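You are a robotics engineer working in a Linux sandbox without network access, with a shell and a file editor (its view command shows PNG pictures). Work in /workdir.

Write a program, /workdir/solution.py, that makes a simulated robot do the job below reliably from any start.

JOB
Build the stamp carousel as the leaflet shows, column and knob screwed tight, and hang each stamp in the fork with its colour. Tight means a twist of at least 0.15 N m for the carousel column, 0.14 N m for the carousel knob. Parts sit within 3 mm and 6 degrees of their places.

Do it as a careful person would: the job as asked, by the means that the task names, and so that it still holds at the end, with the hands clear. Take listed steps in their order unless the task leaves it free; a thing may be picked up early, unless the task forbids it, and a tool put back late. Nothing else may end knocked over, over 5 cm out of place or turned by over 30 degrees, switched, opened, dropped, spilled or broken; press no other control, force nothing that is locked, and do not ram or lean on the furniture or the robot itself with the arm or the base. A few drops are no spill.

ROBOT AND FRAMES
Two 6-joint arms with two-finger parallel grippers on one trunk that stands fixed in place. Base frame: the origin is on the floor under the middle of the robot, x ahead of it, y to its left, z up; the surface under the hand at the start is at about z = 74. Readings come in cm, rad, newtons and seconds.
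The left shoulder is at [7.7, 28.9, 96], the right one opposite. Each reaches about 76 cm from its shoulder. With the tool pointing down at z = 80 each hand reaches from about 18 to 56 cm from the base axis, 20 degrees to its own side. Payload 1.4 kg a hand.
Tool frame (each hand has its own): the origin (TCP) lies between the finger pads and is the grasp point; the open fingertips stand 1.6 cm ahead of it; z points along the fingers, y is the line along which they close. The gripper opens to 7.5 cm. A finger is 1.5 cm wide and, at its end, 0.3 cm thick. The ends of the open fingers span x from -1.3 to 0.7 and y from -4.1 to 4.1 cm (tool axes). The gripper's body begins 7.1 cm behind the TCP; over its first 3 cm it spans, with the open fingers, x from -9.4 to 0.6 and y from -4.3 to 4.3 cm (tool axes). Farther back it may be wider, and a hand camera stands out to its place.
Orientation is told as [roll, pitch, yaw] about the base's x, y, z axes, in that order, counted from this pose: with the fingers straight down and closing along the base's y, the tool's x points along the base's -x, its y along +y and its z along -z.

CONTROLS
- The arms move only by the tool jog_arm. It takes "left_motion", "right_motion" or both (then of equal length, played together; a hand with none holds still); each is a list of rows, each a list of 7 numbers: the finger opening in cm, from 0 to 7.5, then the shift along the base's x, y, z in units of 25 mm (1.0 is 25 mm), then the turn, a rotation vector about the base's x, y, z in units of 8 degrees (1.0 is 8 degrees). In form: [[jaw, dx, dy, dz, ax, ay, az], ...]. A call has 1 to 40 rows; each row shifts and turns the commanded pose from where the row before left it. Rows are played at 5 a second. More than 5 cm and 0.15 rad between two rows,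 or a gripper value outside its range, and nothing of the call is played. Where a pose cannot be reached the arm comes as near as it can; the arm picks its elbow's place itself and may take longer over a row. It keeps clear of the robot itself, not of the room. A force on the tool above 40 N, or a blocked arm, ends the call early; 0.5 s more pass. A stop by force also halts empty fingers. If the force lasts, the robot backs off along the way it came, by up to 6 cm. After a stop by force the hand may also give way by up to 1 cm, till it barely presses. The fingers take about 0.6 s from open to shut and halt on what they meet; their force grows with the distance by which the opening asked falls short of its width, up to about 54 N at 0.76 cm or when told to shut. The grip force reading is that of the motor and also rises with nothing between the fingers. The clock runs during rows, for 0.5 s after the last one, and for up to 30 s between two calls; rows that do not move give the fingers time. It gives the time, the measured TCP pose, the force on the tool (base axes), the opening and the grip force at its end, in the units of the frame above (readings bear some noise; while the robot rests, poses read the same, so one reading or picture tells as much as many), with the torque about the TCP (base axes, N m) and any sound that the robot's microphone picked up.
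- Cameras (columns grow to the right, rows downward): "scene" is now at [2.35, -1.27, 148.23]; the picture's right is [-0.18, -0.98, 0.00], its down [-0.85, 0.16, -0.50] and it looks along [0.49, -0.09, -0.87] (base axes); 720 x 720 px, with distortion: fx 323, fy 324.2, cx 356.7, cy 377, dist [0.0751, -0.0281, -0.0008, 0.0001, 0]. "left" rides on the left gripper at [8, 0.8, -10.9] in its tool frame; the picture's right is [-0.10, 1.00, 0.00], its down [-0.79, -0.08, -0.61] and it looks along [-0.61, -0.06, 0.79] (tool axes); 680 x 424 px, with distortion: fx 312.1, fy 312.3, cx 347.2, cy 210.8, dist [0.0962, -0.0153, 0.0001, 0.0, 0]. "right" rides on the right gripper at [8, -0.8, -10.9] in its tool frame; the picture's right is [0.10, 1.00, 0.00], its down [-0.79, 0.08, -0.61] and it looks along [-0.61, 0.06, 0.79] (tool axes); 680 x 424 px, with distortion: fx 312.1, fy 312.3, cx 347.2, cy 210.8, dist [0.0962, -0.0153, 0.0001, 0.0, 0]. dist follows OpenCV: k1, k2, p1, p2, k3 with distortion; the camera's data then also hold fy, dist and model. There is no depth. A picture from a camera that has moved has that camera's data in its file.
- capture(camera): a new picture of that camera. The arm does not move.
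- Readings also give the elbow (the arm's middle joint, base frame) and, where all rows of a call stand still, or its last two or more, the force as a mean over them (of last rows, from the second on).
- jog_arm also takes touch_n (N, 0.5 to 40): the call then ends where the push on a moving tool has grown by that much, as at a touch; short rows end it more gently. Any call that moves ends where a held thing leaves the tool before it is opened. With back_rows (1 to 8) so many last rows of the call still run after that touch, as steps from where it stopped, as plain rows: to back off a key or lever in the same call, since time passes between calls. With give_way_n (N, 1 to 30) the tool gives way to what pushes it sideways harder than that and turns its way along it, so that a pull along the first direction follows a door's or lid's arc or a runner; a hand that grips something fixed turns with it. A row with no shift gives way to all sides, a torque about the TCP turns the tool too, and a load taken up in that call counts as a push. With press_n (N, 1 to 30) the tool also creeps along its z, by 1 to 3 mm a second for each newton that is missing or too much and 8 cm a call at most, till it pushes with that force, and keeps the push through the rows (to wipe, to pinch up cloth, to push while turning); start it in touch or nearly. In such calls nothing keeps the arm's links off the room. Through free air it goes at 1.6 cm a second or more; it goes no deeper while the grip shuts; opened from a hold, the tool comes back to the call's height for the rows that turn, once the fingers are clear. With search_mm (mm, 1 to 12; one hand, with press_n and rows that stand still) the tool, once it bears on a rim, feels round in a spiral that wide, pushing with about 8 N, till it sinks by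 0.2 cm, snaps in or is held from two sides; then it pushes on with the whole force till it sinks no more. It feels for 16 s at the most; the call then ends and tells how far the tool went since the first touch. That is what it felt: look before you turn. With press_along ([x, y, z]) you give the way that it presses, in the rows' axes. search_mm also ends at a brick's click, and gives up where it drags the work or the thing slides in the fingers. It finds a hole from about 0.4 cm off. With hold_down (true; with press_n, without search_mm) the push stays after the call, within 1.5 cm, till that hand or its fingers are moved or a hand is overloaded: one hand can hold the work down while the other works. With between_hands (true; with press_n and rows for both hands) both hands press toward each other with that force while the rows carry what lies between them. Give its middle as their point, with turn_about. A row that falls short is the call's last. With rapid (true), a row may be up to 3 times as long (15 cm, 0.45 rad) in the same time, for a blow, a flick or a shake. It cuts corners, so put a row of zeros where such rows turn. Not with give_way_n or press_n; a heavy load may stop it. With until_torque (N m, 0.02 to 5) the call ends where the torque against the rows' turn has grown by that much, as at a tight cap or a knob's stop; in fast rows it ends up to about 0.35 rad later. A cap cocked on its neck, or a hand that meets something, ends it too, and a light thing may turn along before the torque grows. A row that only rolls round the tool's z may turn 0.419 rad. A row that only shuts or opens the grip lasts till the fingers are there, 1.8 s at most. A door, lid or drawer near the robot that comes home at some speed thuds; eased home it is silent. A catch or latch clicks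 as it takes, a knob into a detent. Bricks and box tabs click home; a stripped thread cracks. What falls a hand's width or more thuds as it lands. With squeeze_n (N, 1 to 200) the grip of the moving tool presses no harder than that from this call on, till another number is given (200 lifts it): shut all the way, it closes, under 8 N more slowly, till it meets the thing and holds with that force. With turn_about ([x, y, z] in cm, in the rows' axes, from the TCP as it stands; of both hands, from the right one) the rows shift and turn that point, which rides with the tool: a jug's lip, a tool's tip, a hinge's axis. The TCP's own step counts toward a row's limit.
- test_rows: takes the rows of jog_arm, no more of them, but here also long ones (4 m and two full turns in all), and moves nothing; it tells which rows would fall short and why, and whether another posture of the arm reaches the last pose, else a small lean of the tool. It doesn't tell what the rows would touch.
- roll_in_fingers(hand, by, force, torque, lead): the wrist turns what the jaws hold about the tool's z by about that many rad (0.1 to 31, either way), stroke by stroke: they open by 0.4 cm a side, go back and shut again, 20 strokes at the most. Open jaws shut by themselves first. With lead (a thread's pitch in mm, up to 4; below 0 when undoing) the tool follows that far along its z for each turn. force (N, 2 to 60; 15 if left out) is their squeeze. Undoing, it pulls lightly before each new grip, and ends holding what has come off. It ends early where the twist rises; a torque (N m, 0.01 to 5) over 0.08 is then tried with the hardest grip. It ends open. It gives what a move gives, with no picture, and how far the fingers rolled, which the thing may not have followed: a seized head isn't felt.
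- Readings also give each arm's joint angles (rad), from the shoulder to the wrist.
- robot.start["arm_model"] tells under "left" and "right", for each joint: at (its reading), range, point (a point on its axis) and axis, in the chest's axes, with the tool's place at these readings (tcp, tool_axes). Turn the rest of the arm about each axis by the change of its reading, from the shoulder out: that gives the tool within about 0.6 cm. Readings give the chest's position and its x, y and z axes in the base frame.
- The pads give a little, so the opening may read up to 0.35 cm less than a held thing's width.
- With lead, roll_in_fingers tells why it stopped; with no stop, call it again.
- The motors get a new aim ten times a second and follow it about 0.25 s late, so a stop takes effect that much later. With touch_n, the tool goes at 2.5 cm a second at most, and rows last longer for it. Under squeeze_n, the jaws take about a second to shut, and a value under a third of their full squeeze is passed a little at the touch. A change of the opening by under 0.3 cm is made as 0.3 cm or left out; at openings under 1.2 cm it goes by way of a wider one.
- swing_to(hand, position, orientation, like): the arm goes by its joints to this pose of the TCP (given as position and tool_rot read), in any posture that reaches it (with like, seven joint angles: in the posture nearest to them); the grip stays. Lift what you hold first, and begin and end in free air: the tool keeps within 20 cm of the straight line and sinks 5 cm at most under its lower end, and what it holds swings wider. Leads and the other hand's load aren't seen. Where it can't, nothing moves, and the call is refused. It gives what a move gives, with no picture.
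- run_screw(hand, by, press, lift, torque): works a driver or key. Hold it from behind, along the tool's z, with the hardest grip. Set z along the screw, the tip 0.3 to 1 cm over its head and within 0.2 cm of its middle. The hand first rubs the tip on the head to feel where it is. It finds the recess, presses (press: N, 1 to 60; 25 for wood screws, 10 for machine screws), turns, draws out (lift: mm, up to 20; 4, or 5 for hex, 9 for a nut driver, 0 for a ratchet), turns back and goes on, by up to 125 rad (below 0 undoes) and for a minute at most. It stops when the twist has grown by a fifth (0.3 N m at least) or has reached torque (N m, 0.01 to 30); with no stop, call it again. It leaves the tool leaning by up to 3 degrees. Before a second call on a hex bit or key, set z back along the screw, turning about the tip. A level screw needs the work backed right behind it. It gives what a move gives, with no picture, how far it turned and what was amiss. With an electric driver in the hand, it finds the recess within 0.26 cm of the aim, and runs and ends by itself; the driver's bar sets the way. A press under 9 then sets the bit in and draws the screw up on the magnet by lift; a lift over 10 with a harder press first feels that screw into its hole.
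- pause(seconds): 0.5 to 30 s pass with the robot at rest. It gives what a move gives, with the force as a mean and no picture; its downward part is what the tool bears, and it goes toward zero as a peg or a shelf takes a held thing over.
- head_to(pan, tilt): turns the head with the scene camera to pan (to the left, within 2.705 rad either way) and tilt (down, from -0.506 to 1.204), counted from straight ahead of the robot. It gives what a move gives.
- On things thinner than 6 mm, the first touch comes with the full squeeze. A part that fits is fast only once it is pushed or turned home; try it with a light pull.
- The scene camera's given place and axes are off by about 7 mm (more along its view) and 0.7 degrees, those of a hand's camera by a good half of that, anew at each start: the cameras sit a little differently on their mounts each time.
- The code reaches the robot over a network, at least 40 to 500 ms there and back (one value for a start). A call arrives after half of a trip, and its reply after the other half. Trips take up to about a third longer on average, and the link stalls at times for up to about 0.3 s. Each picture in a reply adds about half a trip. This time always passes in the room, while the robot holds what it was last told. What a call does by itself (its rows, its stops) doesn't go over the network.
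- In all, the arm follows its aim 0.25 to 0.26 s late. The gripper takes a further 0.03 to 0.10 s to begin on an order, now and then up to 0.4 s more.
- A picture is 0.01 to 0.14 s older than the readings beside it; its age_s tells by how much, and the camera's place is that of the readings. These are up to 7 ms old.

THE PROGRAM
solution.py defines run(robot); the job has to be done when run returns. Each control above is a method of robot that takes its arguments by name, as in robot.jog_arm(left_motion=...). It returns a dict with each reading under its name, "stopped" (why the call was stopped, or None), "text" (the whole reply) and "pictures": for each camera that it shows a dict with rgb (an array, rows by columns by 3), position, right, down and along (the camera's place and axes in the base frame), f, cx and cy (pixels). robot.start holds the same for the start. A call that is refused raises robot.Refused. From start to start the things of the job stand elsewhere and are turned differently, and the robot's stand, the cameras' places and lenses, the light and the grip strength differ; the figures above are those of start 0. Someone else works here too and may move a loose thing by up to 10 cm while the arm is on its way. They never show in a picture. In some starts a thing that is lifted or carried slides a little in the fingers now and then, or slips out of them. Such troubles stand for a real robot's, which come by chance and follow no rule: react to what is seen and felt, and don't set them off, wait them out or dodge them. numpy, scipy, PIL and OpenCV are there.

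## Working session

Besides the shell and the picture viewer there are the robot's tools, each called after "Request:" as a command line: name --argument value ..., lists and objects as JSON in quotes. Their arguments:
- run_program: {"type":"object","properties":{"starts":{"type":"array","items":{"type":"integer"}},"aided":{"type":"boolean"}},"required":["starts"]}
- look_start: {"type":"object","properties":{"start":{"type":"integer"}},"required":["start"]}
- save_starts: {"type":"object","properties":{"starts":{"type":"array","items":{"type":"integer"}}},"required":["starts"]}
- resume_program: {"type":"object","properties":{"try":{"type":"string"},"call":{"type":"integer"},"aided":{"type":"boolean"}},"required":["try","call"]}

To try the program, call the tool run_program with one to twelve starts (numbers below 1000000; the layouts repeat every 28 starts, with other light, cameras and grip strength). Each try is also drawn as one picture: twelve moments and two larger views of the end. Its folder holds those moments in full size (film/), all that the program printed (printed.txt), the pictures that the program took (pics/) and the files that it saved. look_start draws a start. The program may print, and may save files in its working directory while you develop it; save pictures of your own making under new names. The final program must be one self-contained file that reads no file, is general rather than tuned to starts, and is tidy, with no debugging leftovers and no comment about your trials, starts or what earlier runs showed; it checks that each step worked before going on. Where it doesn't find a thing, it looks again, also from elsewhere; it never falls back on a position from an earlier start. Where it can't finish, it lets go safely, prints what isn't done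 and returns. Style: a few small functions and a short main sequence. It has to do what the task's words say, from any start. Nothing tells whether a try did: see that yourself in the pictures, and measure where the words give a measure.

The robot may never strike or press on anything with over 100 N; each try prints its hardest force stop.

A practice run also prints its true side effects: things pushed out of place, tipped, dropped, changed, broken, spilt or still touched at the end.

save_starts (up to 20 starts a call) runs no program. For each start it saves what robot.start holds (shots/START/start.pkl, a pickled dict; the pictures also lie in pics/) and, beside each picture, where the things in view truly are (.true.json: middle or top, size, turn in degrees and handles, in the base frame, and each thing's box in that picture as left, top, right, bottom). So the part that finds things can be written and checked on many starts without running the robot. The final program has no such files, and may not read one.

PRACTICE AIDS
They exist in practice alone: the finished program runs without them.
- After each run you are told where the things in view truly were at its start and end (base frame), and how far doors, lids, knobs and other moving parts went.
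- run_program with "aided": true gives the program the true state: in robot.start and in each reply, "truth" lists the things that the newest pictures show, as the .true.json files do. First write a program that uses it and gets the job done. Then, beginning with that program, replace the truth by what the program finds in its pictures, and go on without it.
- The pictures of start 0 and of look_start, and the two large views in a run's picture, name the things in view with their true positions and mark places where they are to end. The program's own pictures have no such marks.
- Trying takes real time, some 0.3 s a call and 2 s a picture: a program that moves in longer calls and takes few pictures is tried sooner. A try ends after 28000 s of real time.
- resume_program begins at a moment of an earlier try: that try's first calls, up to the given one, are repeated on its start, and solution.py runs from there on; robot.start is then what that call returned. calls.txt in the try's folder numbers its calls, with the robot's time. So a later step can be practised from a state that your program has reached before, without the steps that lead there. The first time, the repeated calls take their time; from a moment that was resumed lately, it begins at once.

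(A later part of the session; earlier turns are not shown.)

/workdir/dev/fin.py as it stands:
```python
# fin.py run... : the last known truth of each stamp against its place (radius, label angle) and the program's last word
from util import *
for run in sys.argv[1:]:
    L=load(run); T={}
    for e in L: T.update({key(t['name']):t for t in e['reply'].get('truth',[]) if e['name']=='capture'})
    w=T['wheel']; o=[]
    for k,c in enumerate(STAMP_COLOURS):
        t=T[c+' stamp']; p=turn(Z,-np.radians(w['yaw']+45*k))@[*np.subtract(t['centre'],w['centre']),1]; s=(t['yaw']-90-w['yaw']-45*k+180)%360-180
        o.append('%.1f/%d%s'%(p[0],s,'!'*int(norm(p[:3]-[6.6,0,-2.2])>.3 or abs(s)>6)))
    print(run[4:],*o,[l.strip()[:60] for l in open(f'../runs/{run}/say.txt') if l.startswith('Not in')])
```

Request:
run_program --starts '[44,45,46,47,48,57,58,60,62,66,71,63]' --aided true

```text
start 44: the program ran to its end; ended at 1497 s after 808 calls; force stops 0; side effects: none; picture: runs/029_start44/film.png
truly, at the start (base frame, cm): carousel foot middle [56.0, -4.0, 76.3], turned -90.0 degrees; brass collar middle [67.3, -35.0, 74.6], turned -62.0 degrees; brass collar middle [50.0, -26.2, 75.2], turned -130.0 degrees; red handled stamp middle [41.5, 12.6, 77.2], turned 97.0 degrees; orange handled stamp middle [51.5, -30.5, 77.8], turned -90.0 degrees; yellow handled stamp middle [58.0, 25.5, 77.8], turned -90.0 degrees; green handled stamp middle [40.2, 32.9, 75.3], turned 4.0 degrees; teal handled stamp middle [53.3, 31.7, 77.8], turned -124.0 degrees; blue handled stamp middle [57.7, -18.9, 77.8], turned 163.0 degrees; purple handled stamp middle [51.6, -39.7, 77.8], turned 179.0 degrees; pink handled stamp middle [68.5, -29.1, 77.2], turned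 160.0 degrees; carousel wheel middle [56.0, 13.0, 76.5], turned -90.0 degrees; carousel column middle [52.0, -15.5, 81.4], turned -90.0 degrees; carousel knob middle [64.0, -18.1, 75.6], turned -59.0 degrees; stamp board middle [56.0, -4.0, 75.2], turned -90.0 degrees
truly, at the end (base frame, cm): carousel foot middle [33.0, -6.0, 75.7], turned -75.0 degrees; brass collar middle [33.0, -6.0, 88.2], turned -66.0 degrees; red handled stamp middle [28.1, -10.3, 84.3], turned -48.0 degrees; orange handled stamp middle [32.8, -12.7, 84.3], turned -5.0 degrees; yellow handled stamp middle [37.5, -10.8, 84.3], turned 42.0 degrees; green handled stamp middle [39.6, -6.2, 84.3], turned 89.0 degrees; teal handled stamp middle [38.0, -1.5, 84.3], turned 133.0 degrees; blue handled stamp middle [33.3, 0.5, 84.3], turned 179.0 degrees; purple handled stamp middle [28.6, -1.1, 84.3], turned -136.0 degrees; pink handled stamp middle [26.6, -5.6, 84.3], turned -93.0 degrees; carousel wheel middle [33.0, -6.0, 86.5], turned -138.0 degrees; carousel column middle [33.0, -6.0, 83.0], turned -34.0 degrees; carousel knob middle [33.0, -6.0, 90.0], turned 77.0 degrees
640 yellow it isn't in its place

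start 45: the program ran to its end; ended at 1426 s after 913 calls; force stops 0; side effects: none; picture: runs/029_start45/film.png
truly, at the start (base frame, cm): carousel foot middle [51.0, -9.0, 76.3], turned -90.0 degrees; brass collar middle [58.7, -32.2, 75.2], turned -17.0 degrees; brass collar middle [43.5, -31.4, 75.2], turned -5.0 degrees; red handled stamp middle [28.7, 20.1, 77.2], turned -12.0 degrees; orange handled stamp middle [45.9, -42.7, 77.8], turned -130.0 degrees; yellow handled stamp middle [53.0, 20.5, 77.8], turned -90.0 degrees; green handled stamp middle [44.8, 27.5, 77.8], turned -114.0 degrees; teal handled stamp middle [54.1, 30.7, 77.5], turned -135.0 degrees; blue handled stamp middle [61.4, -17.1, 77.5], turned -132.0 degrees; purple handled stamp middle [45.4, -26.9, 77.8], turned 94.0 degrees; pink handled stamp middle [51.6, -26.9, 77.8], turned 73.0 degrees; carousel wheel middle [51.0, 8.0, 76.5], turned -90.0 degrees; carousel column middle [47.0, -20.5, 81.4], turned -90.0 degrees; carousel knob middle [59.3, -23.5, 75.6], turned -95.0 degrees; stamp board middle [51.0, -9.0, 75.2], turned -90.0 degrees
truly, at the end (base frame, cm): carousel foot middle [32.7, -6.4, 75.7], turned -68.0 degrees; brass collar middle [32.7, -6.5, 88.2], turned -7.0 degrees; red handled stamp middle [28.2, -11.2, 84.3], turned -40.0 degrees; orange handled stamp middle [33.0, -13.1, 84.3], turned 1.0 degrees; yellow handled stamp middle [37.5, -10.9, 84.3], turned 49.0 degrees; green handled stamp middle [39.4, -6.1, 84.3], turned 94.0 degrees; teal handled stamp middle [37.2, -1.6, 84.3], turned 139.0 degrees; blue handled stamp middle [32.5, 0.1, 84.3], turned -172.0 degrees; purple handled stamp middle [27.8, -1.8, 84.3], turned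 -130.0 degrees; pink handled stamp middle [26.3, -6.6, 84.3], turned -87.0 degrees; carousel wheel middle [32.7, -6.4, 86.5], turned -133.0 degrees; carousel column middle [32.7, -6.4, 83.0], turned 62.0 degrees; carousel knob middle [32.7, -6.4, 90.0], turned 34.0 degrees; stamp board middle [51.0, -9.0, 75.2], turned -90.0 degrees
637 yellow it isn't in its place
691 purple it isn't in its place
870 blue it isn't in its place

start 46: the program ran to its end; ended at 1410 s after 844 calls; force stops 0; side effects: none; picture: runs/029_start46/film.png
truly, at the start (base frame, cm): carousel foot middle [56.0, -4.0, 76.3], turned -90.0 degrees; brass collar middle [64.3, -26.6, 75.2], turned -162.0 degrees; brass collar middle [51.7, -24.7, 75.2], turned -165.0 degrees; red handled stamp middle [38.6, 21.8, 77.2], turned -178.0 degrees; orange handled stamp middle [47.3, -22.0, 77.8], turned 110.0 degrees; yellow handled stamp middle [55.0, 26.5, 77.8], turned 159.0 degrees; green handled stamp middle [43.8, 28.4, 77.2], turned 157.0 degrees; teal handled stamp middle [58.0, 36.1, 77.4], turned -158.0 degrees; blue handled stamp middle [52.6, -30.6, 77.8], turned -163.0 degrees; purple handled stamp middle [51.5, -37.0, 77.8], turned -90.0 degrees; pink handled stamp middle [58.6, -24.4, 77.8], turned 40.0 degrees; carousel wheel middle [56.0, 13.0, 76.5], turned -90.0 degrees; carousel column middle [52.0, -15.5, 81.4], turned -90.0 degrees; carousel knob middle [60.4, -39.2, 75.6], turned -9.0 degrees; stamp board middle [56.0, -4.0, 75.2], turned -90.0 degrees
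truly, at the end (base frame, cm): carousel foot middle [32.7, -6.4, 75.7], turned -56.0 degrees; brass collar middle [32.7, -6.3, 88.2], turned -117.0 degrees; red handled stamp middle [29.1, -11.7, 84.3], turned -33.0 degrees; orange handled stamp middle [33.9, -12.8, 84.3], turned 13.0 degrees; yellow handled stamp middle [38.0, -9.9, 84.3], turned 58.0 degrees; green handled stamp middle [39.0, -5.1, 84.3], turned 103.0 degrees; teal handled stamp middle [36.2, -1.0, 84.3], turned 148.0 degrees; blue handled stamp middle [31.5, 0.1, 84.3], turned -168.0 degrees; purple handled stamp middle [27.2, -2.7, 84.3], turned -122.0 degrees; pink handled stamp middle [26.3, -7.6, 84.3], turned -77.0 degrees; carousel wheel middle [32.7, -6.3, 86.5], turned -124.0 degrees; carousel column middle [32.7, -6.4, 83.0], turned -36.0 degrees; carousel knob middle [32.7, -6.4, 90.0], turned 176.0 degrees
297 knob no hand can get at it
517 red it isn't in its place
684 yellow it isn't in its place

start 47: the program ran to its end; ended at 1548 s after 851 calls; force stops 0; side effects: none; picture: runs/029_start47/film.png
truly, at the start (base frame, cm): carousel foot middle [56.0, 6.0, 76.3], turned -90.0 degrees; brass collar middle [57.2, -35.9, 74.6], turned 104.0 degrees; brass collar middle [52.0, -12.5, 75.2], turned -90.0 degrees; red handled stamp middle [39.0, 24.1, 77.2], turned 157.0 degrees; orange handled stamp middle [47.1, -16.2, 77.8], turned -134.0 degrees; green handled stamp middle [41.0, 43.5, 75.3], turned 168.0 degrees; teal handled stamp middle [60.6, 50.8, 75.3], turned 81.0 degrees; blue handled stamp middle [54.4, -20.1, 77.8], turned 92.0 degrees; purple handled stamp middle [47.7, -28.1, 77.8], turned 145.0 degrees; pink handled stamp middle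 [52.5, -35.7, 77.2], turned -92.0 degrees; carousel wheel middle [56.0, 23.0, 76.5], turned -90.0 degrees; carousel column middle [52.0, -5.5, 81.4], turned -90.0 degrees; carousel knob middle [68.6, -23.6, 75.0], turned -165.0 degrees; stamp board middle [56.0, 6.0, 75.2], turned -90.0 degrees
truly, at the end (base frame, cm): carousel foot middle [32.7, -5.1, 75.7], turned -124.0 degrees; brass collar middle [32.8, -5.0, 88.2], turned 126.0 degrees; red handled stamp middle [27.7, -9.3, 84.3], turned -50.0 degrees; orange handled stamp middle [32.0, -11.6, 84.3], turned -11.0 degrees; yellow handled stamp middle [37.0, -10.3, 84.3], turned 40.0 degrees; green handled stamp middle [39.3, -5.8, 84.3], turned 85.0 degrees; teal handled stamp middle [37.8, -0.9, 84.3], turned 133.0 degrees; blue handled stamp middle [33.4, 1.5, 84.3], turned 174.0 degrees; purple handled stamp middle [28.6, -0.1, 84.3], turned -138.0 degrees; pink handled stamp middle [26.3, -4.4, 84.3], turned -99.0 degrees; carousel wheel middle [32.7, -5.1, 86.5], turned -140.0 degrees; carousel column middle [32.7, -5.1, 83.0], turned 20.0 degrees; carousel knob middle [32.7, -5.1, 90.0], turned -18.0 degrees
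653 purple stopped in row 6 (right hand): the held thing left the tool;

start 48: the program ran to its end; ended at 1416 s after 802 calls; force stops 0; side effects: none; picture: runs/029_start48/film.png
truly, at the start (base frame, cm): carousel foot middle [55.7, -3.0, 76.3], turned -88.0 degrees; brass collar middle [62.2, -15.9, 74.6], turned -157.0 degrees; brass collar middle [47.0, -22.5, 75.2], turned -90.0 degrees; red handled stamp middle [43.1, 32.9, 77.8], turned -157.0 degrees; orange handled stamp middle [42.5, -27.5, 77.8], turned 31.0 degrees; yellow handled stamp middle [53.0, 25.5, 77.8], turned -90.0 degrees; green handled stamp middle [42.2, 26.7, 77.8], turned -167.0 degrees; teal handled stamp middle [53.5, 30.2, 77.8], turned 46.0 degrees; blue handled stamp middle [51.7, -45.8, 77.2], turned 102.0 degrees; purple handled stamp middle [44.0, -35.6, 77.8], turned 101.0 degrees; pink handled stamp middle [57.9, -48.1, 77.2], turned 173.0 degrees; carousel wheel middle [51.0, 13.0, 76.5], turned -90.0 degrees; carousel column middle [47.0, -15.5, 81.4], turned -90.0 degrees; carousel knob middle [62.1, -31.4, 75.0], turned -65.0 degrees; stamp board middle [51.0, -4.0, 75.2], turned -90.0 degrees
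truly, at the end (base frame, cm): carousel foot middle [32.1, -6.1, 75.7], turned -58.0 degrees; brass collar middle [32.2, -6.1, 88.2], turned -146.0 degrees; red handled stamp middle [27.1, -10.6, 84.3], turned -47.0 degrees; orange handled stamp middle [31.7, -12.7, 84.3], turned -4.0 degrees; yellow handled stamp middle [36.6, -11.2, 84.3], turned 42.0 degrees; green handled stamp middle [38.8, -6.6, 84.3], turned 89.0 degrees; teal handled stamp middle [37.0, -1.9, 84.3], turned 134.0 degrees; blue handled stamp middle [32.6, 0.5, 84.3], turned 173.0 degrees; purple handled stamp middle [27.8, -1.2, 84.3], turned -140.0 degrees; pink handled stamp middle [25.5, -5.7, 84.3], turned -94.0 degrees; carousel wheel middle [32.2, -6.1, 86.5], turned -138.0 degrees; carousel column middle [32.1, -6.1, 83.0], turned -10.0 degrees; carousel knob middle [32.1, -6.1, 90.0], turned 96.0 degrees
487 red it isn't in its place
661 yellow it isn't in its place

start 57: the program ran to its end; ended at 1601 s after 867 calls; force stops 0; side effects: none; picture: runs/029_start57/film.png
truly, at the start (base frame, cm): carousel foot middle [51.0, 6.0, 76.3], turned -90.0 degrees; brass collar middle [51.9, -38.2, 74.6], turned -42.0 degrees; brass collar middle [46.1, -13.6, 75.2], turned -163.0 degrees; red handled stamp middle [32.8, 29.0, 77.2], turned -80.0 degrees; orange handled stamp middle [42.8, -20.2, 77.8], turned -169.0 degrees; yellow handled stamp middle [32.7, 17.7, 77.2], turned 12.0 degrees; green handled stamp middle [34.0, 35.5, 77.2], turned 9.0 degrees; teal handled stamp middle [54.4, 46.1, 77.4], turned 118.0 degrees; blue handled stamp middle [65.6, -26.6, 75.3], turned 40.0 degrees; purple handled stamp middle [46.5, -27.0, 77.8], turned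 -90.0 degrees; pink handled stamp middle [57.2, -18.2, 77.8], turned 12.0 degrees; carousel wheel middle [51.0, 23.0, 76.5], turned -90.0 degrees; carousel column middle [47.0, -5.5, 81.4], turned -90.0 degrees; carousel knob middle [61.1, -11.8, 75.4], turned -23.0 degrees; stamp board middle [51.0, 6.0, 75.2], turned -90.0 degrees
truly, at the end (base frame, cm): carousel foot middle [32.3, -5.7, 75.7], turned -107.0 degrees; brass collar middle [32.2, -5.7, 88.2], turned -148.0 degrees; red handled stamp middle [28.0, -10.5, 84.3], turned -39.0 degrees; orange handled stamp middle [32.8, -12.2, 84.3], turned 4.0 degrees; yellow handled stamp middle [37.3, -10.0, 84.3], turned 50.0 degrees; green handled stamp middle [38.9, -5.2, 84.3], turned 91.0 degrees; teal handled stamp middle [36.5, -0.8, 84.3], turned 143.0 degrees; blue handled stamp middle [31.8, 0.7, 84.3], turned -176.0 degrees; purple handled stamp middle [27.5, -1.5, 84.3], turned -135.0 degrees; pink handled stamp middle [25.5, -6.1, 84.3], turned -87.0 degrees; carousel wheel middle [32.2, -5.7, 86.5], turned -131.0 degrees; carousel column middle [32.3, -5.7, 83.0], turned 116.0 degrees; carousel knob middle [32.3, -5.7, 90.0], turned 109.0 degrees

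start 58: the program ran to its end; ended at 1364 s after 843 calls; force stops 0; side effects: none; picture: runs/029_start58/film.png
truly, at the start (base frame, cm): carousel foot middle [56.0, -4.0, 76.3], turned -90.0 degrees; brass collar middle [65.8, -28.7, 74.9], turned -112.0 degrees; brass collar middle [47.2, -27.6, 75.2], turned -177.0 degrees; red handled stamp middle [35.2, 13.4, 77.2], turned 22.0 degrees; orange handled stamp middle [47.7, -22.5, 77.8], turned -98.0 degrees; yellow handled stamp middle [58.0, 25.5, 77.8], turned -90.0 degrees; green handled stamp middle [34.5, 30.3, 77.2], turned -58.0 degrees; teal handled stamp middle [58.3, 32.9, 77.8], turned -176.0 degrees; blue handled stamp middle [66.5, -34.7, 77.5], turned 133.0 degrees; purple handled stamp middle [48.2, -38.5, 77.8], turned -91.0 degrees; pink handled stamp middle [64.7, -19.3, 77.8], turned 81.0 degrees; carousel wheel middle [56.0, 13.0, 76.5], turned -90.0 degrees; carousel column middle [52.0, -15.5, 81.4], turned -90.0 degrees; carousel knob middle [56.2, -36.2, 75.6], turned -17.0 degrees; stamp board middle [56.0, -4.0, 75.2], turned -90.0 degrees
truly, at the end (base frame, cm): carousel foot middle [33.2, -7.4, 75.7], turned -61.0 degrees; brass collar middle [33.2, -7.4, 88.2], turned -52.0 degrees; red handled stamp middle [29.0, -12.5, 84.3], turned -40.0 degrees; orange handled stamp middle [33.8, -14.0, 84.3], turned 5.0 degrees; yellow handled stamp middle [38.2, -11.6, 84.3], turned 53.0 degrees; green handled stamp middle [39.8, -6.8, 84.3], turned 97.0 degrees; teal handled stamp middle [37.4, -2.2, 84.3], turned 142.0 degrees; blue handled stamp middle [32.6, -0.9, 84.3], turned -172.0 degrees; purple handled stamp middle [28.2, -3.3, 84.3], turned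 -126.0 degrees; pink handled stamp middle [26.6, -8.1, 84.3], turned -84.0 degrees; carousel wheel middle [33.2, -7.4, 86.5], turned -129.0 degrees; carousel column middle [33.2, -7.4, 83.0], turned -46.0 degrees; carousel knob middle [33.2, -7.4, 90.0], turned 46.0 degrees
747 pink stopped in row 7 (right hand): the held thing left the tool;

start 60: the program ran to its end; ended at 1391 s after 833 calls; force stops 0; side effects: none; picture: runs/029_start60/film.png
truly, at the start (base frame, cm): carousel foot middle [51.0, 1.0, 76.3], turned -90.0 degrees; brass collar middle [50.1, -35.6, 75.2], turned 152.0 degrees; brass collar middle [44.2, -20.0, 75.2], turned 123.0 degrees; red handled stamp middle [46.5, 36.0, 77.8], turned -90.0 degrees; orange handled stamp middle [46.5, -25.5, 77.8], turned -90.0 degrees; yellow handled stamp middle [51.0, 30.6, 77.8], turned -172.0 degrees; green handled stamp middle [36.0, 32.4, 75.3], turned -28.0 degrees; teal handled stamp middle [53.7, 37.2, 77.8], turned 100.0 degrees; blue handled stamp middle [51.6, -22.7, 77.8], turned -136.0 degrees; purple handled stamp middle [42.9, -33.8, 77.8], turned -89.0 degrees; pink handled stamp middle [59.3, -36.2, 77.8], turned 60.0 degrees; carousel wheel middle [51.0, 18.0, 76.5], turned -90.0 degrees; carousel column middle [47.0, -10.5, 81.4], turned -90.0 degrees; carousel knob middle [60.8, -8.5, 75.5], turned 175.0 degrees; stamp board middle [51.0, 1.0, 75.2], turned -90.0 degrees
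truly, at the end (base frame, cm): carousel foot middle [32.4, -6.5, 75.7], turned -110.0 degrees; brass collar middle [32.4, -6.5, 88.2], turned -169.0 degrees; red handled stamp middle [28.5, -12.0, 84.3], turned -40.0 degrees; orange handled stamp middle [33.5, -13.1, 84.3], turned 6.0 degrees; yellow handled stamp middle [37.7, -10.4, 84.3], turned 53.0 degrees; green handled stamp middle [38.9, -5.5, 84.3], turned 100.0 degrees; teal handled stamp middle [36.2, -1.3, 84.3], turned 147.0 degrees; blue handled stamp middle [31.4, 0.0, 84.3], turned -167.0 degrees; purple handled stamp middle [27.1, -2.7, 84.3], turned -127.0 degrees; pink handled stamp middle [26.0, -7.6, 84.3], turned -78.0 degrees; carousel wheel middle [32.4, -6.5, 86.5], turned -125.0 degrees; carousel column middle [32.4, -6.5, 83.0], turned 113.0 degrees; carousel knob middle [32.4, -6.5, 90.0], turned -55.0 degrees
657 yellow it isn't in its place

start 62: the program ran to its end; ended at 1429 s after 838 calls; force stops 0; side effects: none; picture: runs/029_start62/film.png
truly, at the start (base frame, cm): carousel foot middle [56.0, 11.0, 76.3], turned -90.0 degrees; brass collar middle [55.5, -28.0, 74.9], turned -48.0 degrees; brass collar middle [50.8, -8.0, 75.2], turned -145.0 degrees; red handled stamp middle [33.7, 36.1, 77.2], turned -86.0 degrees; orange handled stamp middle [50.2, -13.6, 77.8], turned 153.0 degrees; yellow handled stamp middle [41.4, 24.9, 77.2], turned -102.0 degrees; green handled stamp middle [51.0, 45.1, 77.8], turned -173.0 degrees; teal handled stamp middle [58.0, 46.0, 77.8], turned -90.0 degrees; blue handled stamp middle [59.2, -9.5, 77.8], turned 71.0 degrees; purple handled stamp middle [49.6, -23.2, 77.8], turned 52.0 degrees; pink handled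 stamp middle [56.2, 1.5, 77.8], turned 93.0 degrees; carousel wheel middle [56.0, 28.0, 76.5], turned -90.0 degrees; carousel column middle [52.0, -0.5, 81.4], turned -90.0 degrees; carousel knob middle [63.4, -14.9, 75.6], turned 124.0 degrees; stamp board middle [56.0, 11.0, 75.2], turned -90.0 degrees
truly, at the end (base frame, cm): carousel foot middle [31.5, -5.6, 75.7], turned -133.0 degrees; brass collar middle [31.6, -5.6, 88.2], turned -141.0 degrees; red handled stamp middle [26.8, -10.2, 84.3], turned -45.0 degrees; orange handled stamp middle [31.4, -12.2, 84.3], turned -2.0 degrees; yellow handled stamp middle [36.2, -10.4, 84.3], turned 45.0 degrees; green handled stamp middle [38.1, -5.7, 84.3], turned 90.0 degrees; teal handled stamp middle [36.1, -1.2, 84.3], turned 140.0 degrees; blue handled stamp middle [31.7, 1.2, 84.3], turned -180.0 degrees; purple handled stamp middle [27.0, -0.9, 84.3], turned -134.0 degrees; pink handled stamp middle [25.1, -5.5, 84.3], turned -91.0 degrees; carousel wheel middle [31.6, -5.6, 86.5], turned -136.0 degrees; carousel column middle [31.5, -5.6, 83.0], turned -7.0 degrees; carousel knob middle [31.5, -5.6, 90.0], turned -127.0 degrees; stamp board middle [56.0, 11.0, 75.2], turned -90.0 degrees
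178 column the arm can't get there
656 yellow it isn't in its place
710 purple it isn't in its place

start 66: the program ran to its end; ended at 1571 s after 832 calls; force stops 0; side effects: none; picture: runs/029_start66/film.png
truly, at the start (base frame, cm): carousel foot middle [56.0, -4.0, 76.3], turned -90.0 degrees; brass collar middle [60.2, -46.3, 74.6], turned -49.0 degrees; brass collar middle [48.2, -26.2, 75.2], turned -69.0 degrees; red handled stamp middle [41.5, 25.1, 75.3], turned -65.0 degrees; orange handled stamp middle [51.4, -20.8, 77.8], turned 97.0 degrees; yellow handled stamp middle [58.9, 25.3, 77.8], turned -86.0 degrees; green handled stamp middle [51.5, 25.5, 77.8], turned -90.0 degrees; teal handled stamp middle [58.0, 31.0, 77.8], turned -90.0 degrees; blue handled stamp middle [71.1, -17.7, 75.3], turned -168.0 degrees; purple handled stamp middle [51.5, -37.0, 77.8], turned -90.0 degrees; pink handled stamp middle [55.4, -31.8, 77.8], turned -157.0 degrees; carousel wheel middle [56.0, 13.0, 76.5], turned -90.0 degrees; carousel column middle [52.0, -15.5, 81.4], turned -90.0 degrees; carousel knob middle [68.2, -30.7, 75.0], turned -100.0 degrees
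truly, at the end (base frame, cm): carousel foot middle [32.5, -5.7, 75.7], turned -60.0 degrees; brass collar middle [32.5, -5.7, 88.2], turned -18.0 degrees; red handled stamp middle [30.4, -12.0, 84.3], turned -19.0 degrees; orange handled stamp middle [35.4, -11.5, 84.3], turned 27.0 degrees; yellow handled stamp middle [38.5, -7.7, 84.3], turned 73.0 degrees; green handled stamp middle [38.3, -2.7, 84.3], turned 118.0 degrees; teal handled stamp middle [34.4, 0.5, 84.3], turned 162.0 degrees; blue handled stamp middle [29.4, 0.0, 84.3], turned -150.0 degrees; purple handled stamp middle [26.1, -3.8, 84.3], turned -106.0 degrees; pink handled stamp middle [26.6, -8.8, 84.3], turned -63.0 degrees; carousel wheel middle [32.5, -5.7, 86.5], turned -107.0 degrees; carousel column middle [32.5, -5.7, 83.0], turned -57.0 degrees; carousel knob middle [32.5, -5.7, 90.0], turned 93.0 degrees
308 knob no hand can get at it

start 71: the program ran to its end; ended at 1309 s after 824 calls; force stops 0; side effects: none; picture: runs/029_start71/film.png
truly, at the start (base frame, cm): carousel foot middle [51.0, -9.0, 76.3], turned -90.0 degrees; brass collar middle [57.2, -46.3, 75.2], turned 38.0 degrees; brass collar middle [42.5, -32.7, 75.2], turned -90.0 degrees; red handled stamp middle [27.9, 11.2, 77.2], turned 135.0 degrees; orange handled stamp middle [45.6, -28.6, 77.8], turned 160.0 degrees; yellow handled stamp middle [47.9, 26.2, 77.8], turned 35.0 degrees; green handled stamp middle [36.3, 12.3, 77.2], turned 162.0 degrees; teal handled stamp middle [54.1, 26.8, 77.8], turned 116.0 degrees; blue handled stamp middle [56.1, -24.7, 77.8], turned -32.0 degrees; purple handled stamp middle [46.5, -42.0, 77.8], turned -90.0 degrees; pink handled stamp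 middle [63.1, -48.1, 77.2], turned -31.0 degrees; carousel wheel middle [51.0, 8.0, 76.5], turned -90.0 degrees; carousel column middle [47.0, -20.5, 81.4], turned -90.0 degrees; carousel knob middle [51.2, -51.6, 75.0], turned -36.0 degrees
truly, at the end (base frame, cm): carousel foot middle [31.4, -7.2, 75.7], turned -67.0 degrees; brass collar middle [31.4, -7.3, 88.2], turned 79.0 degrees; red handled stamp middle [27.4, -12.4, 84.3], turned -37.0 degrees; orange handled stamp middle [32.2, -13.7, 84.3], turned 8.0 degrees; yellow handled stamp middle [36.6, -11.1, 84.3], turned 54.0 degrees; green handled stamp middle [37.8, -6.3, 84.3], turned 99.0 degrees; teal handled stamp middle [35.4, -2.1, 84.3], turned 143.0 degrees; blue handled stamp middle [30.6, -0.9, 84.3], turned -169.0 degrees; purple handled stamp middle [26.2, -3.3, 84.3], turned -127.0 degrees; pink handled stamp middle [25.1, -8.1, 84.3], turned -83.0 degrees; carousel wheel middle [31.4, -7.3, 86.5], turned -127.0 degrees; carousel column middle [31.4, -7.2, 83.0], turned 66.0 degrees; carousel knob middle [31.4, -7.2, 90.0], turned 53.0 degrees; stamp board middle [51.0, -9.0, 75.2], turned -90.0 degrees
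238 c2 it isn't where it was

start 63: the program ran to its end; ended at 1276 s after 779 calls; force stops 0; side effects: none; picture: runs/029_start63/film.png
truly, at the start (base frame, cm): carousel foot middle [56.0, -4.0, 76.3], turned -90.0 degrees; brass collar middle [64.4, -31.2, 75.2], turned -171.0 degrees; brass collar middle [50.1, -20.1, 75.2], turned 86.0 degrees; red handled stamp middle [37.7, 27.5, 77.2], turned 19.0 degrees; orange handled stamp middle [48.3, -31.9, 77.8], turned 20.0 degrees; yellow handled stamp middle [52.0, 31.7, 77.8], turned -24.0 degrees; green handled stamp middle [38.3, 11.3, 77.2], turned 13.0 degrees; teal handled stamp middle [58.0, 31.0, 77.8], turned -90.0 degrees; blue handled stamp middle [64.4, -15.7, 77.8], turned -167.0 degrees; purple handled stamp middle [51.5, -37.0, 77.8], turned -90.0 degrees; pink handled stamp middle [56.4, -17.9, 77.8], turned -70.0 degrees; carousel wheel middle [56.0, 13.0, 76.5], turned -90.0 degrees; carousel column middle [52.0, -15.5, 81.4], turned -90.0 degrees; carousel knob middle [58.6, -42.5, 75.5], turned -30.0 degrees; stamp board middle [56.0, -4.0, 75.2], turned -90.0 degrees
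truly, at the end (base frame, cm): carousel foot middle [33.2, -6.3, 75.7], turned -55.0 degrees; brass collar middle [33.2, -6.2, 88.2], turned -128.0 degrees; red handled stamp middle [28.2, -10.4, 84.3], turned -53.0 degrees; orange handled stamp middle [32.6, -12.6, 84.3], turned -7.0 degrees; yellow handled stamp middle [37.4, -11.3, 84.3], turned 38.0 degrees; green handled stamp middle [40.0, -6.8, 84.3], turned 85.0 degrees; teal handled stamp middle [38.1, -2.0, 84.3], turned 134.0 degrees; blue handled stamp middle [33.7, 0.4, 84.3], turned 179.0 degrees; purple handled stamp middle [28.9, -1.3, 84.3], turned -139.0 degrees; pink handled stamp middle [26.6, -5.7, 84.3], turned -94.0 degrees; carousel wheel middle [33.2, -6.2, 86.5], turned -140.0 degrees; carousel column middle [33.2, -6.3, 83.0], turned 136.0 degrees; carousel knob middle [33.2, -6.3, 90.0], turned 166.0 degrees
633 yellow it isn't in its place
```

```bash
cd /workdir/dev && cp -r ../src ../src_029; python3 fin.py 029_start{44,45,46,47,48,57,58,60,62,66,71,63} | cut -c1-220; tail -qn2 ../runs/029_*/say.txt | grep -v real | sort | uniq -c; python3 lg.py 029_start62 168 200 column | cut -c1-120; grep -A1 -B1 "TEXT" ../runs/029_start62/say.txt | grep -i reach | cut -c1-300
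```

```text
start44 6.5/0 6.7/-2 6.6/0 6.6/2 6.7/1 6.5/2 6.6/2 6.4/0 []
start45 6.6/3 6.7/-1 6.6/2 6.7/2 6.6/2 6.5/6 6.7/3 6.4/1 []
start46 6.5/1 6.6/2 6.4/2 6.4/2 6.4/2 6.5/1 6.6/2 6.5/2 []
start47 6.5/0 6.5/-6 6.7/0 6.6/0 6.6/3 6.6/-1 6.5/2 6.4/-4 []
start48 6.8/1 6.6/-1 6.7/0 6.6/2 6.4/2 6.6/-4 6.6/-2 6.7/-1 []
start57 6.4/2 6.5/0 6.7/1 6.7/-3 6.5/4 6.4/0 6.3/-4! 6.7/-1 ['Not in place: purple stamp']
start58 6.6/-1 6.6/-1 6.5/2 6.6/1 6.7/1 6.5/2 6.5/3 6.6/0 []
start60 6.7/-5 6.7/-4 6.6/-2 6.6/0 6.4/2 6.6/3 6.5/-2 6.5/2 []
start62 6.6/1 6.6/-1 6.6/1 6.5/1 6.3/6! 6.8/1 6.6/2 6.5/0 []
start66 6.6/-2 6.5/-1 6.3/0! 6.5/0 6.5/-1 6.5/2 6.7/1 6.7/-1 []
start71 6.5/0 6.4/0 6.4/1 6.5/1 6.6/0 6.4/3 6.6/0 6.4/-1 []
start63 6.5/-3 6.4/-2 6.6/-2 6.8/0 6.5/4 6.6/4 6.5/1 6.6/1 []
      1 Not in place: purple stamp
     11 The carousel is built and all stamps hang.
168 359s r 15 31.1,-4.5,84.1 g4.9 F1,0,0 T-0.01   
169 LOOK r colu:.73/.9 |col [31.7,-5.8,83.0] t0 e[.84,.7,-.07] t0
170 LOOK l colu:.81/.2 |col [31.7,-5.8,83.0] t0 e[.85,.71,-.07] t0
171 361s r 1 31.2,-4.7,84.1 g4.9 F1,1,-1 T0.00   
172 362s r 1 31.4,-4.8,84.1 g4.9 F1,2,-1 T-0.04   
173 362s r 1 31.3,-4.7,84.1 g4.9 F0,1,0 T0.01   
174 365s r 2 31.3,-4.7,84.1 g2.4 F2,0,0 T0.05   
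175 368s r 15 31.2,-5.0,83.6 g2.5 F1,0,4 T0.30   
176 369s r 1 31.2,-5.0,83.7 g2.5 F-1,-1,1 T0.18   
177 371s r 2 31.1,-4.9,83.7 g4.9 F0,-1,-1 T0.05   
178 371s r 8 31.1,-4.9,83.7 g4.9 F1,1,-1 T0.02   
179 376s l 17 26.6,34.7,96.9 g7.5 F0,0,0 T-0.02   
180 376s l 0 26.6,34.7,96.9 g7.5 F0,1,1 T-0.02   
181 382s r 22 26.0,-36.3,97.8 g4.9 F0,1,0 T-0.02   
182 383s r 0 26.0,-36.5,97.6 g4.9 F0,0,1 T-0.07   
183 LOOK s colu:.72/.9 |col [31.5,-5.6,83.0] t0 e[1.0,.63,-.07] t0
184 387s r 15 31.4,-5.1,88.4 g4.9 F1,0,0 T0.05   
185 LOOK r colu:.73/.9 |col [31.5,-5.6,83.0] t0 e[.97,.67,-.0] t0
186 390s r 7 31.3,-4.8,84.2 g4.9 F1,0,0 T-0.02   
187 LOOK r colu:.68/.9 |col [31.5,-5.6,83.0] t0 e[.96,.67,.02] t0
188 391s r 2 31.3,-4.8,84.2 g2.4 F0,-1,0 T-0.04   
189 392s l 2 26.6,34.7,96.9 g7.5 F0,0,0 T-0.03   
190 396s l 14 28.8,13.1,91.1 g7.5 F1,0,0 T-0.02   
191 397s r 2 31.3,-4.8,84.2 g2.4 F0,0,0 T-0.06   
192 401s r 15 31.4,-4.9,84.0 g2.5 F1,-1,4 T0.35   
193 402s r 1 31.4,-4.8,84.0 g2.5 F0,1,0 T0.07   
194 403s r 2 31.3,-4.8,84.0 g4.9 F-1,0,-1 T-0.02   
195 405s r 8 31.4,-4.9,88.7 g4.9 F0,-1,-1 T0.01   
196 LOOK l colu:.83/.9 |col [31.5,-5.6,83.0] t0 e[.91,.66,.05] t0
197 LOOK r colu:.55/1.0 |col [31.5,-5.6,83.0] t0 e[.93,.67,.04] t0
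198 410s l 14 26.5,34.9,96.7 g7.5 F1,2,-1 T-0.01   
199 411s l 0 26.5,34.9,96.7 g7.5 F0,0,0 T-0.04   
```

```bash
cd /workdir; ls; wc -l src/*.py; cat dev/build.sh
```

```text
dev
pics
runs
shots
solution.py
src
src_019
src_023
src_024
src_026
src_028
src_029
start0
view
  281 src/a_geo.py
  336 src/b_see.py
  295 src/c_arm.py
  215 src/d_bench.py
  629 src/e_job.py
 1756 total
#!/bin/sh
cd /workdir; cat src/a_geo.py src/b_see.py src/c_arm.py src/d_bench.py src/e_job.py > dev/sol.py
if [ "$1" = final ]; then cp dev/sol.py solution.py; else cat dev/sol.py $1 dev/dbg.py > solution.py; fi
python3 -c "import ast;ast.parse(open('/workdir/solution.py').read())"; wc -l dev/sol.py
```

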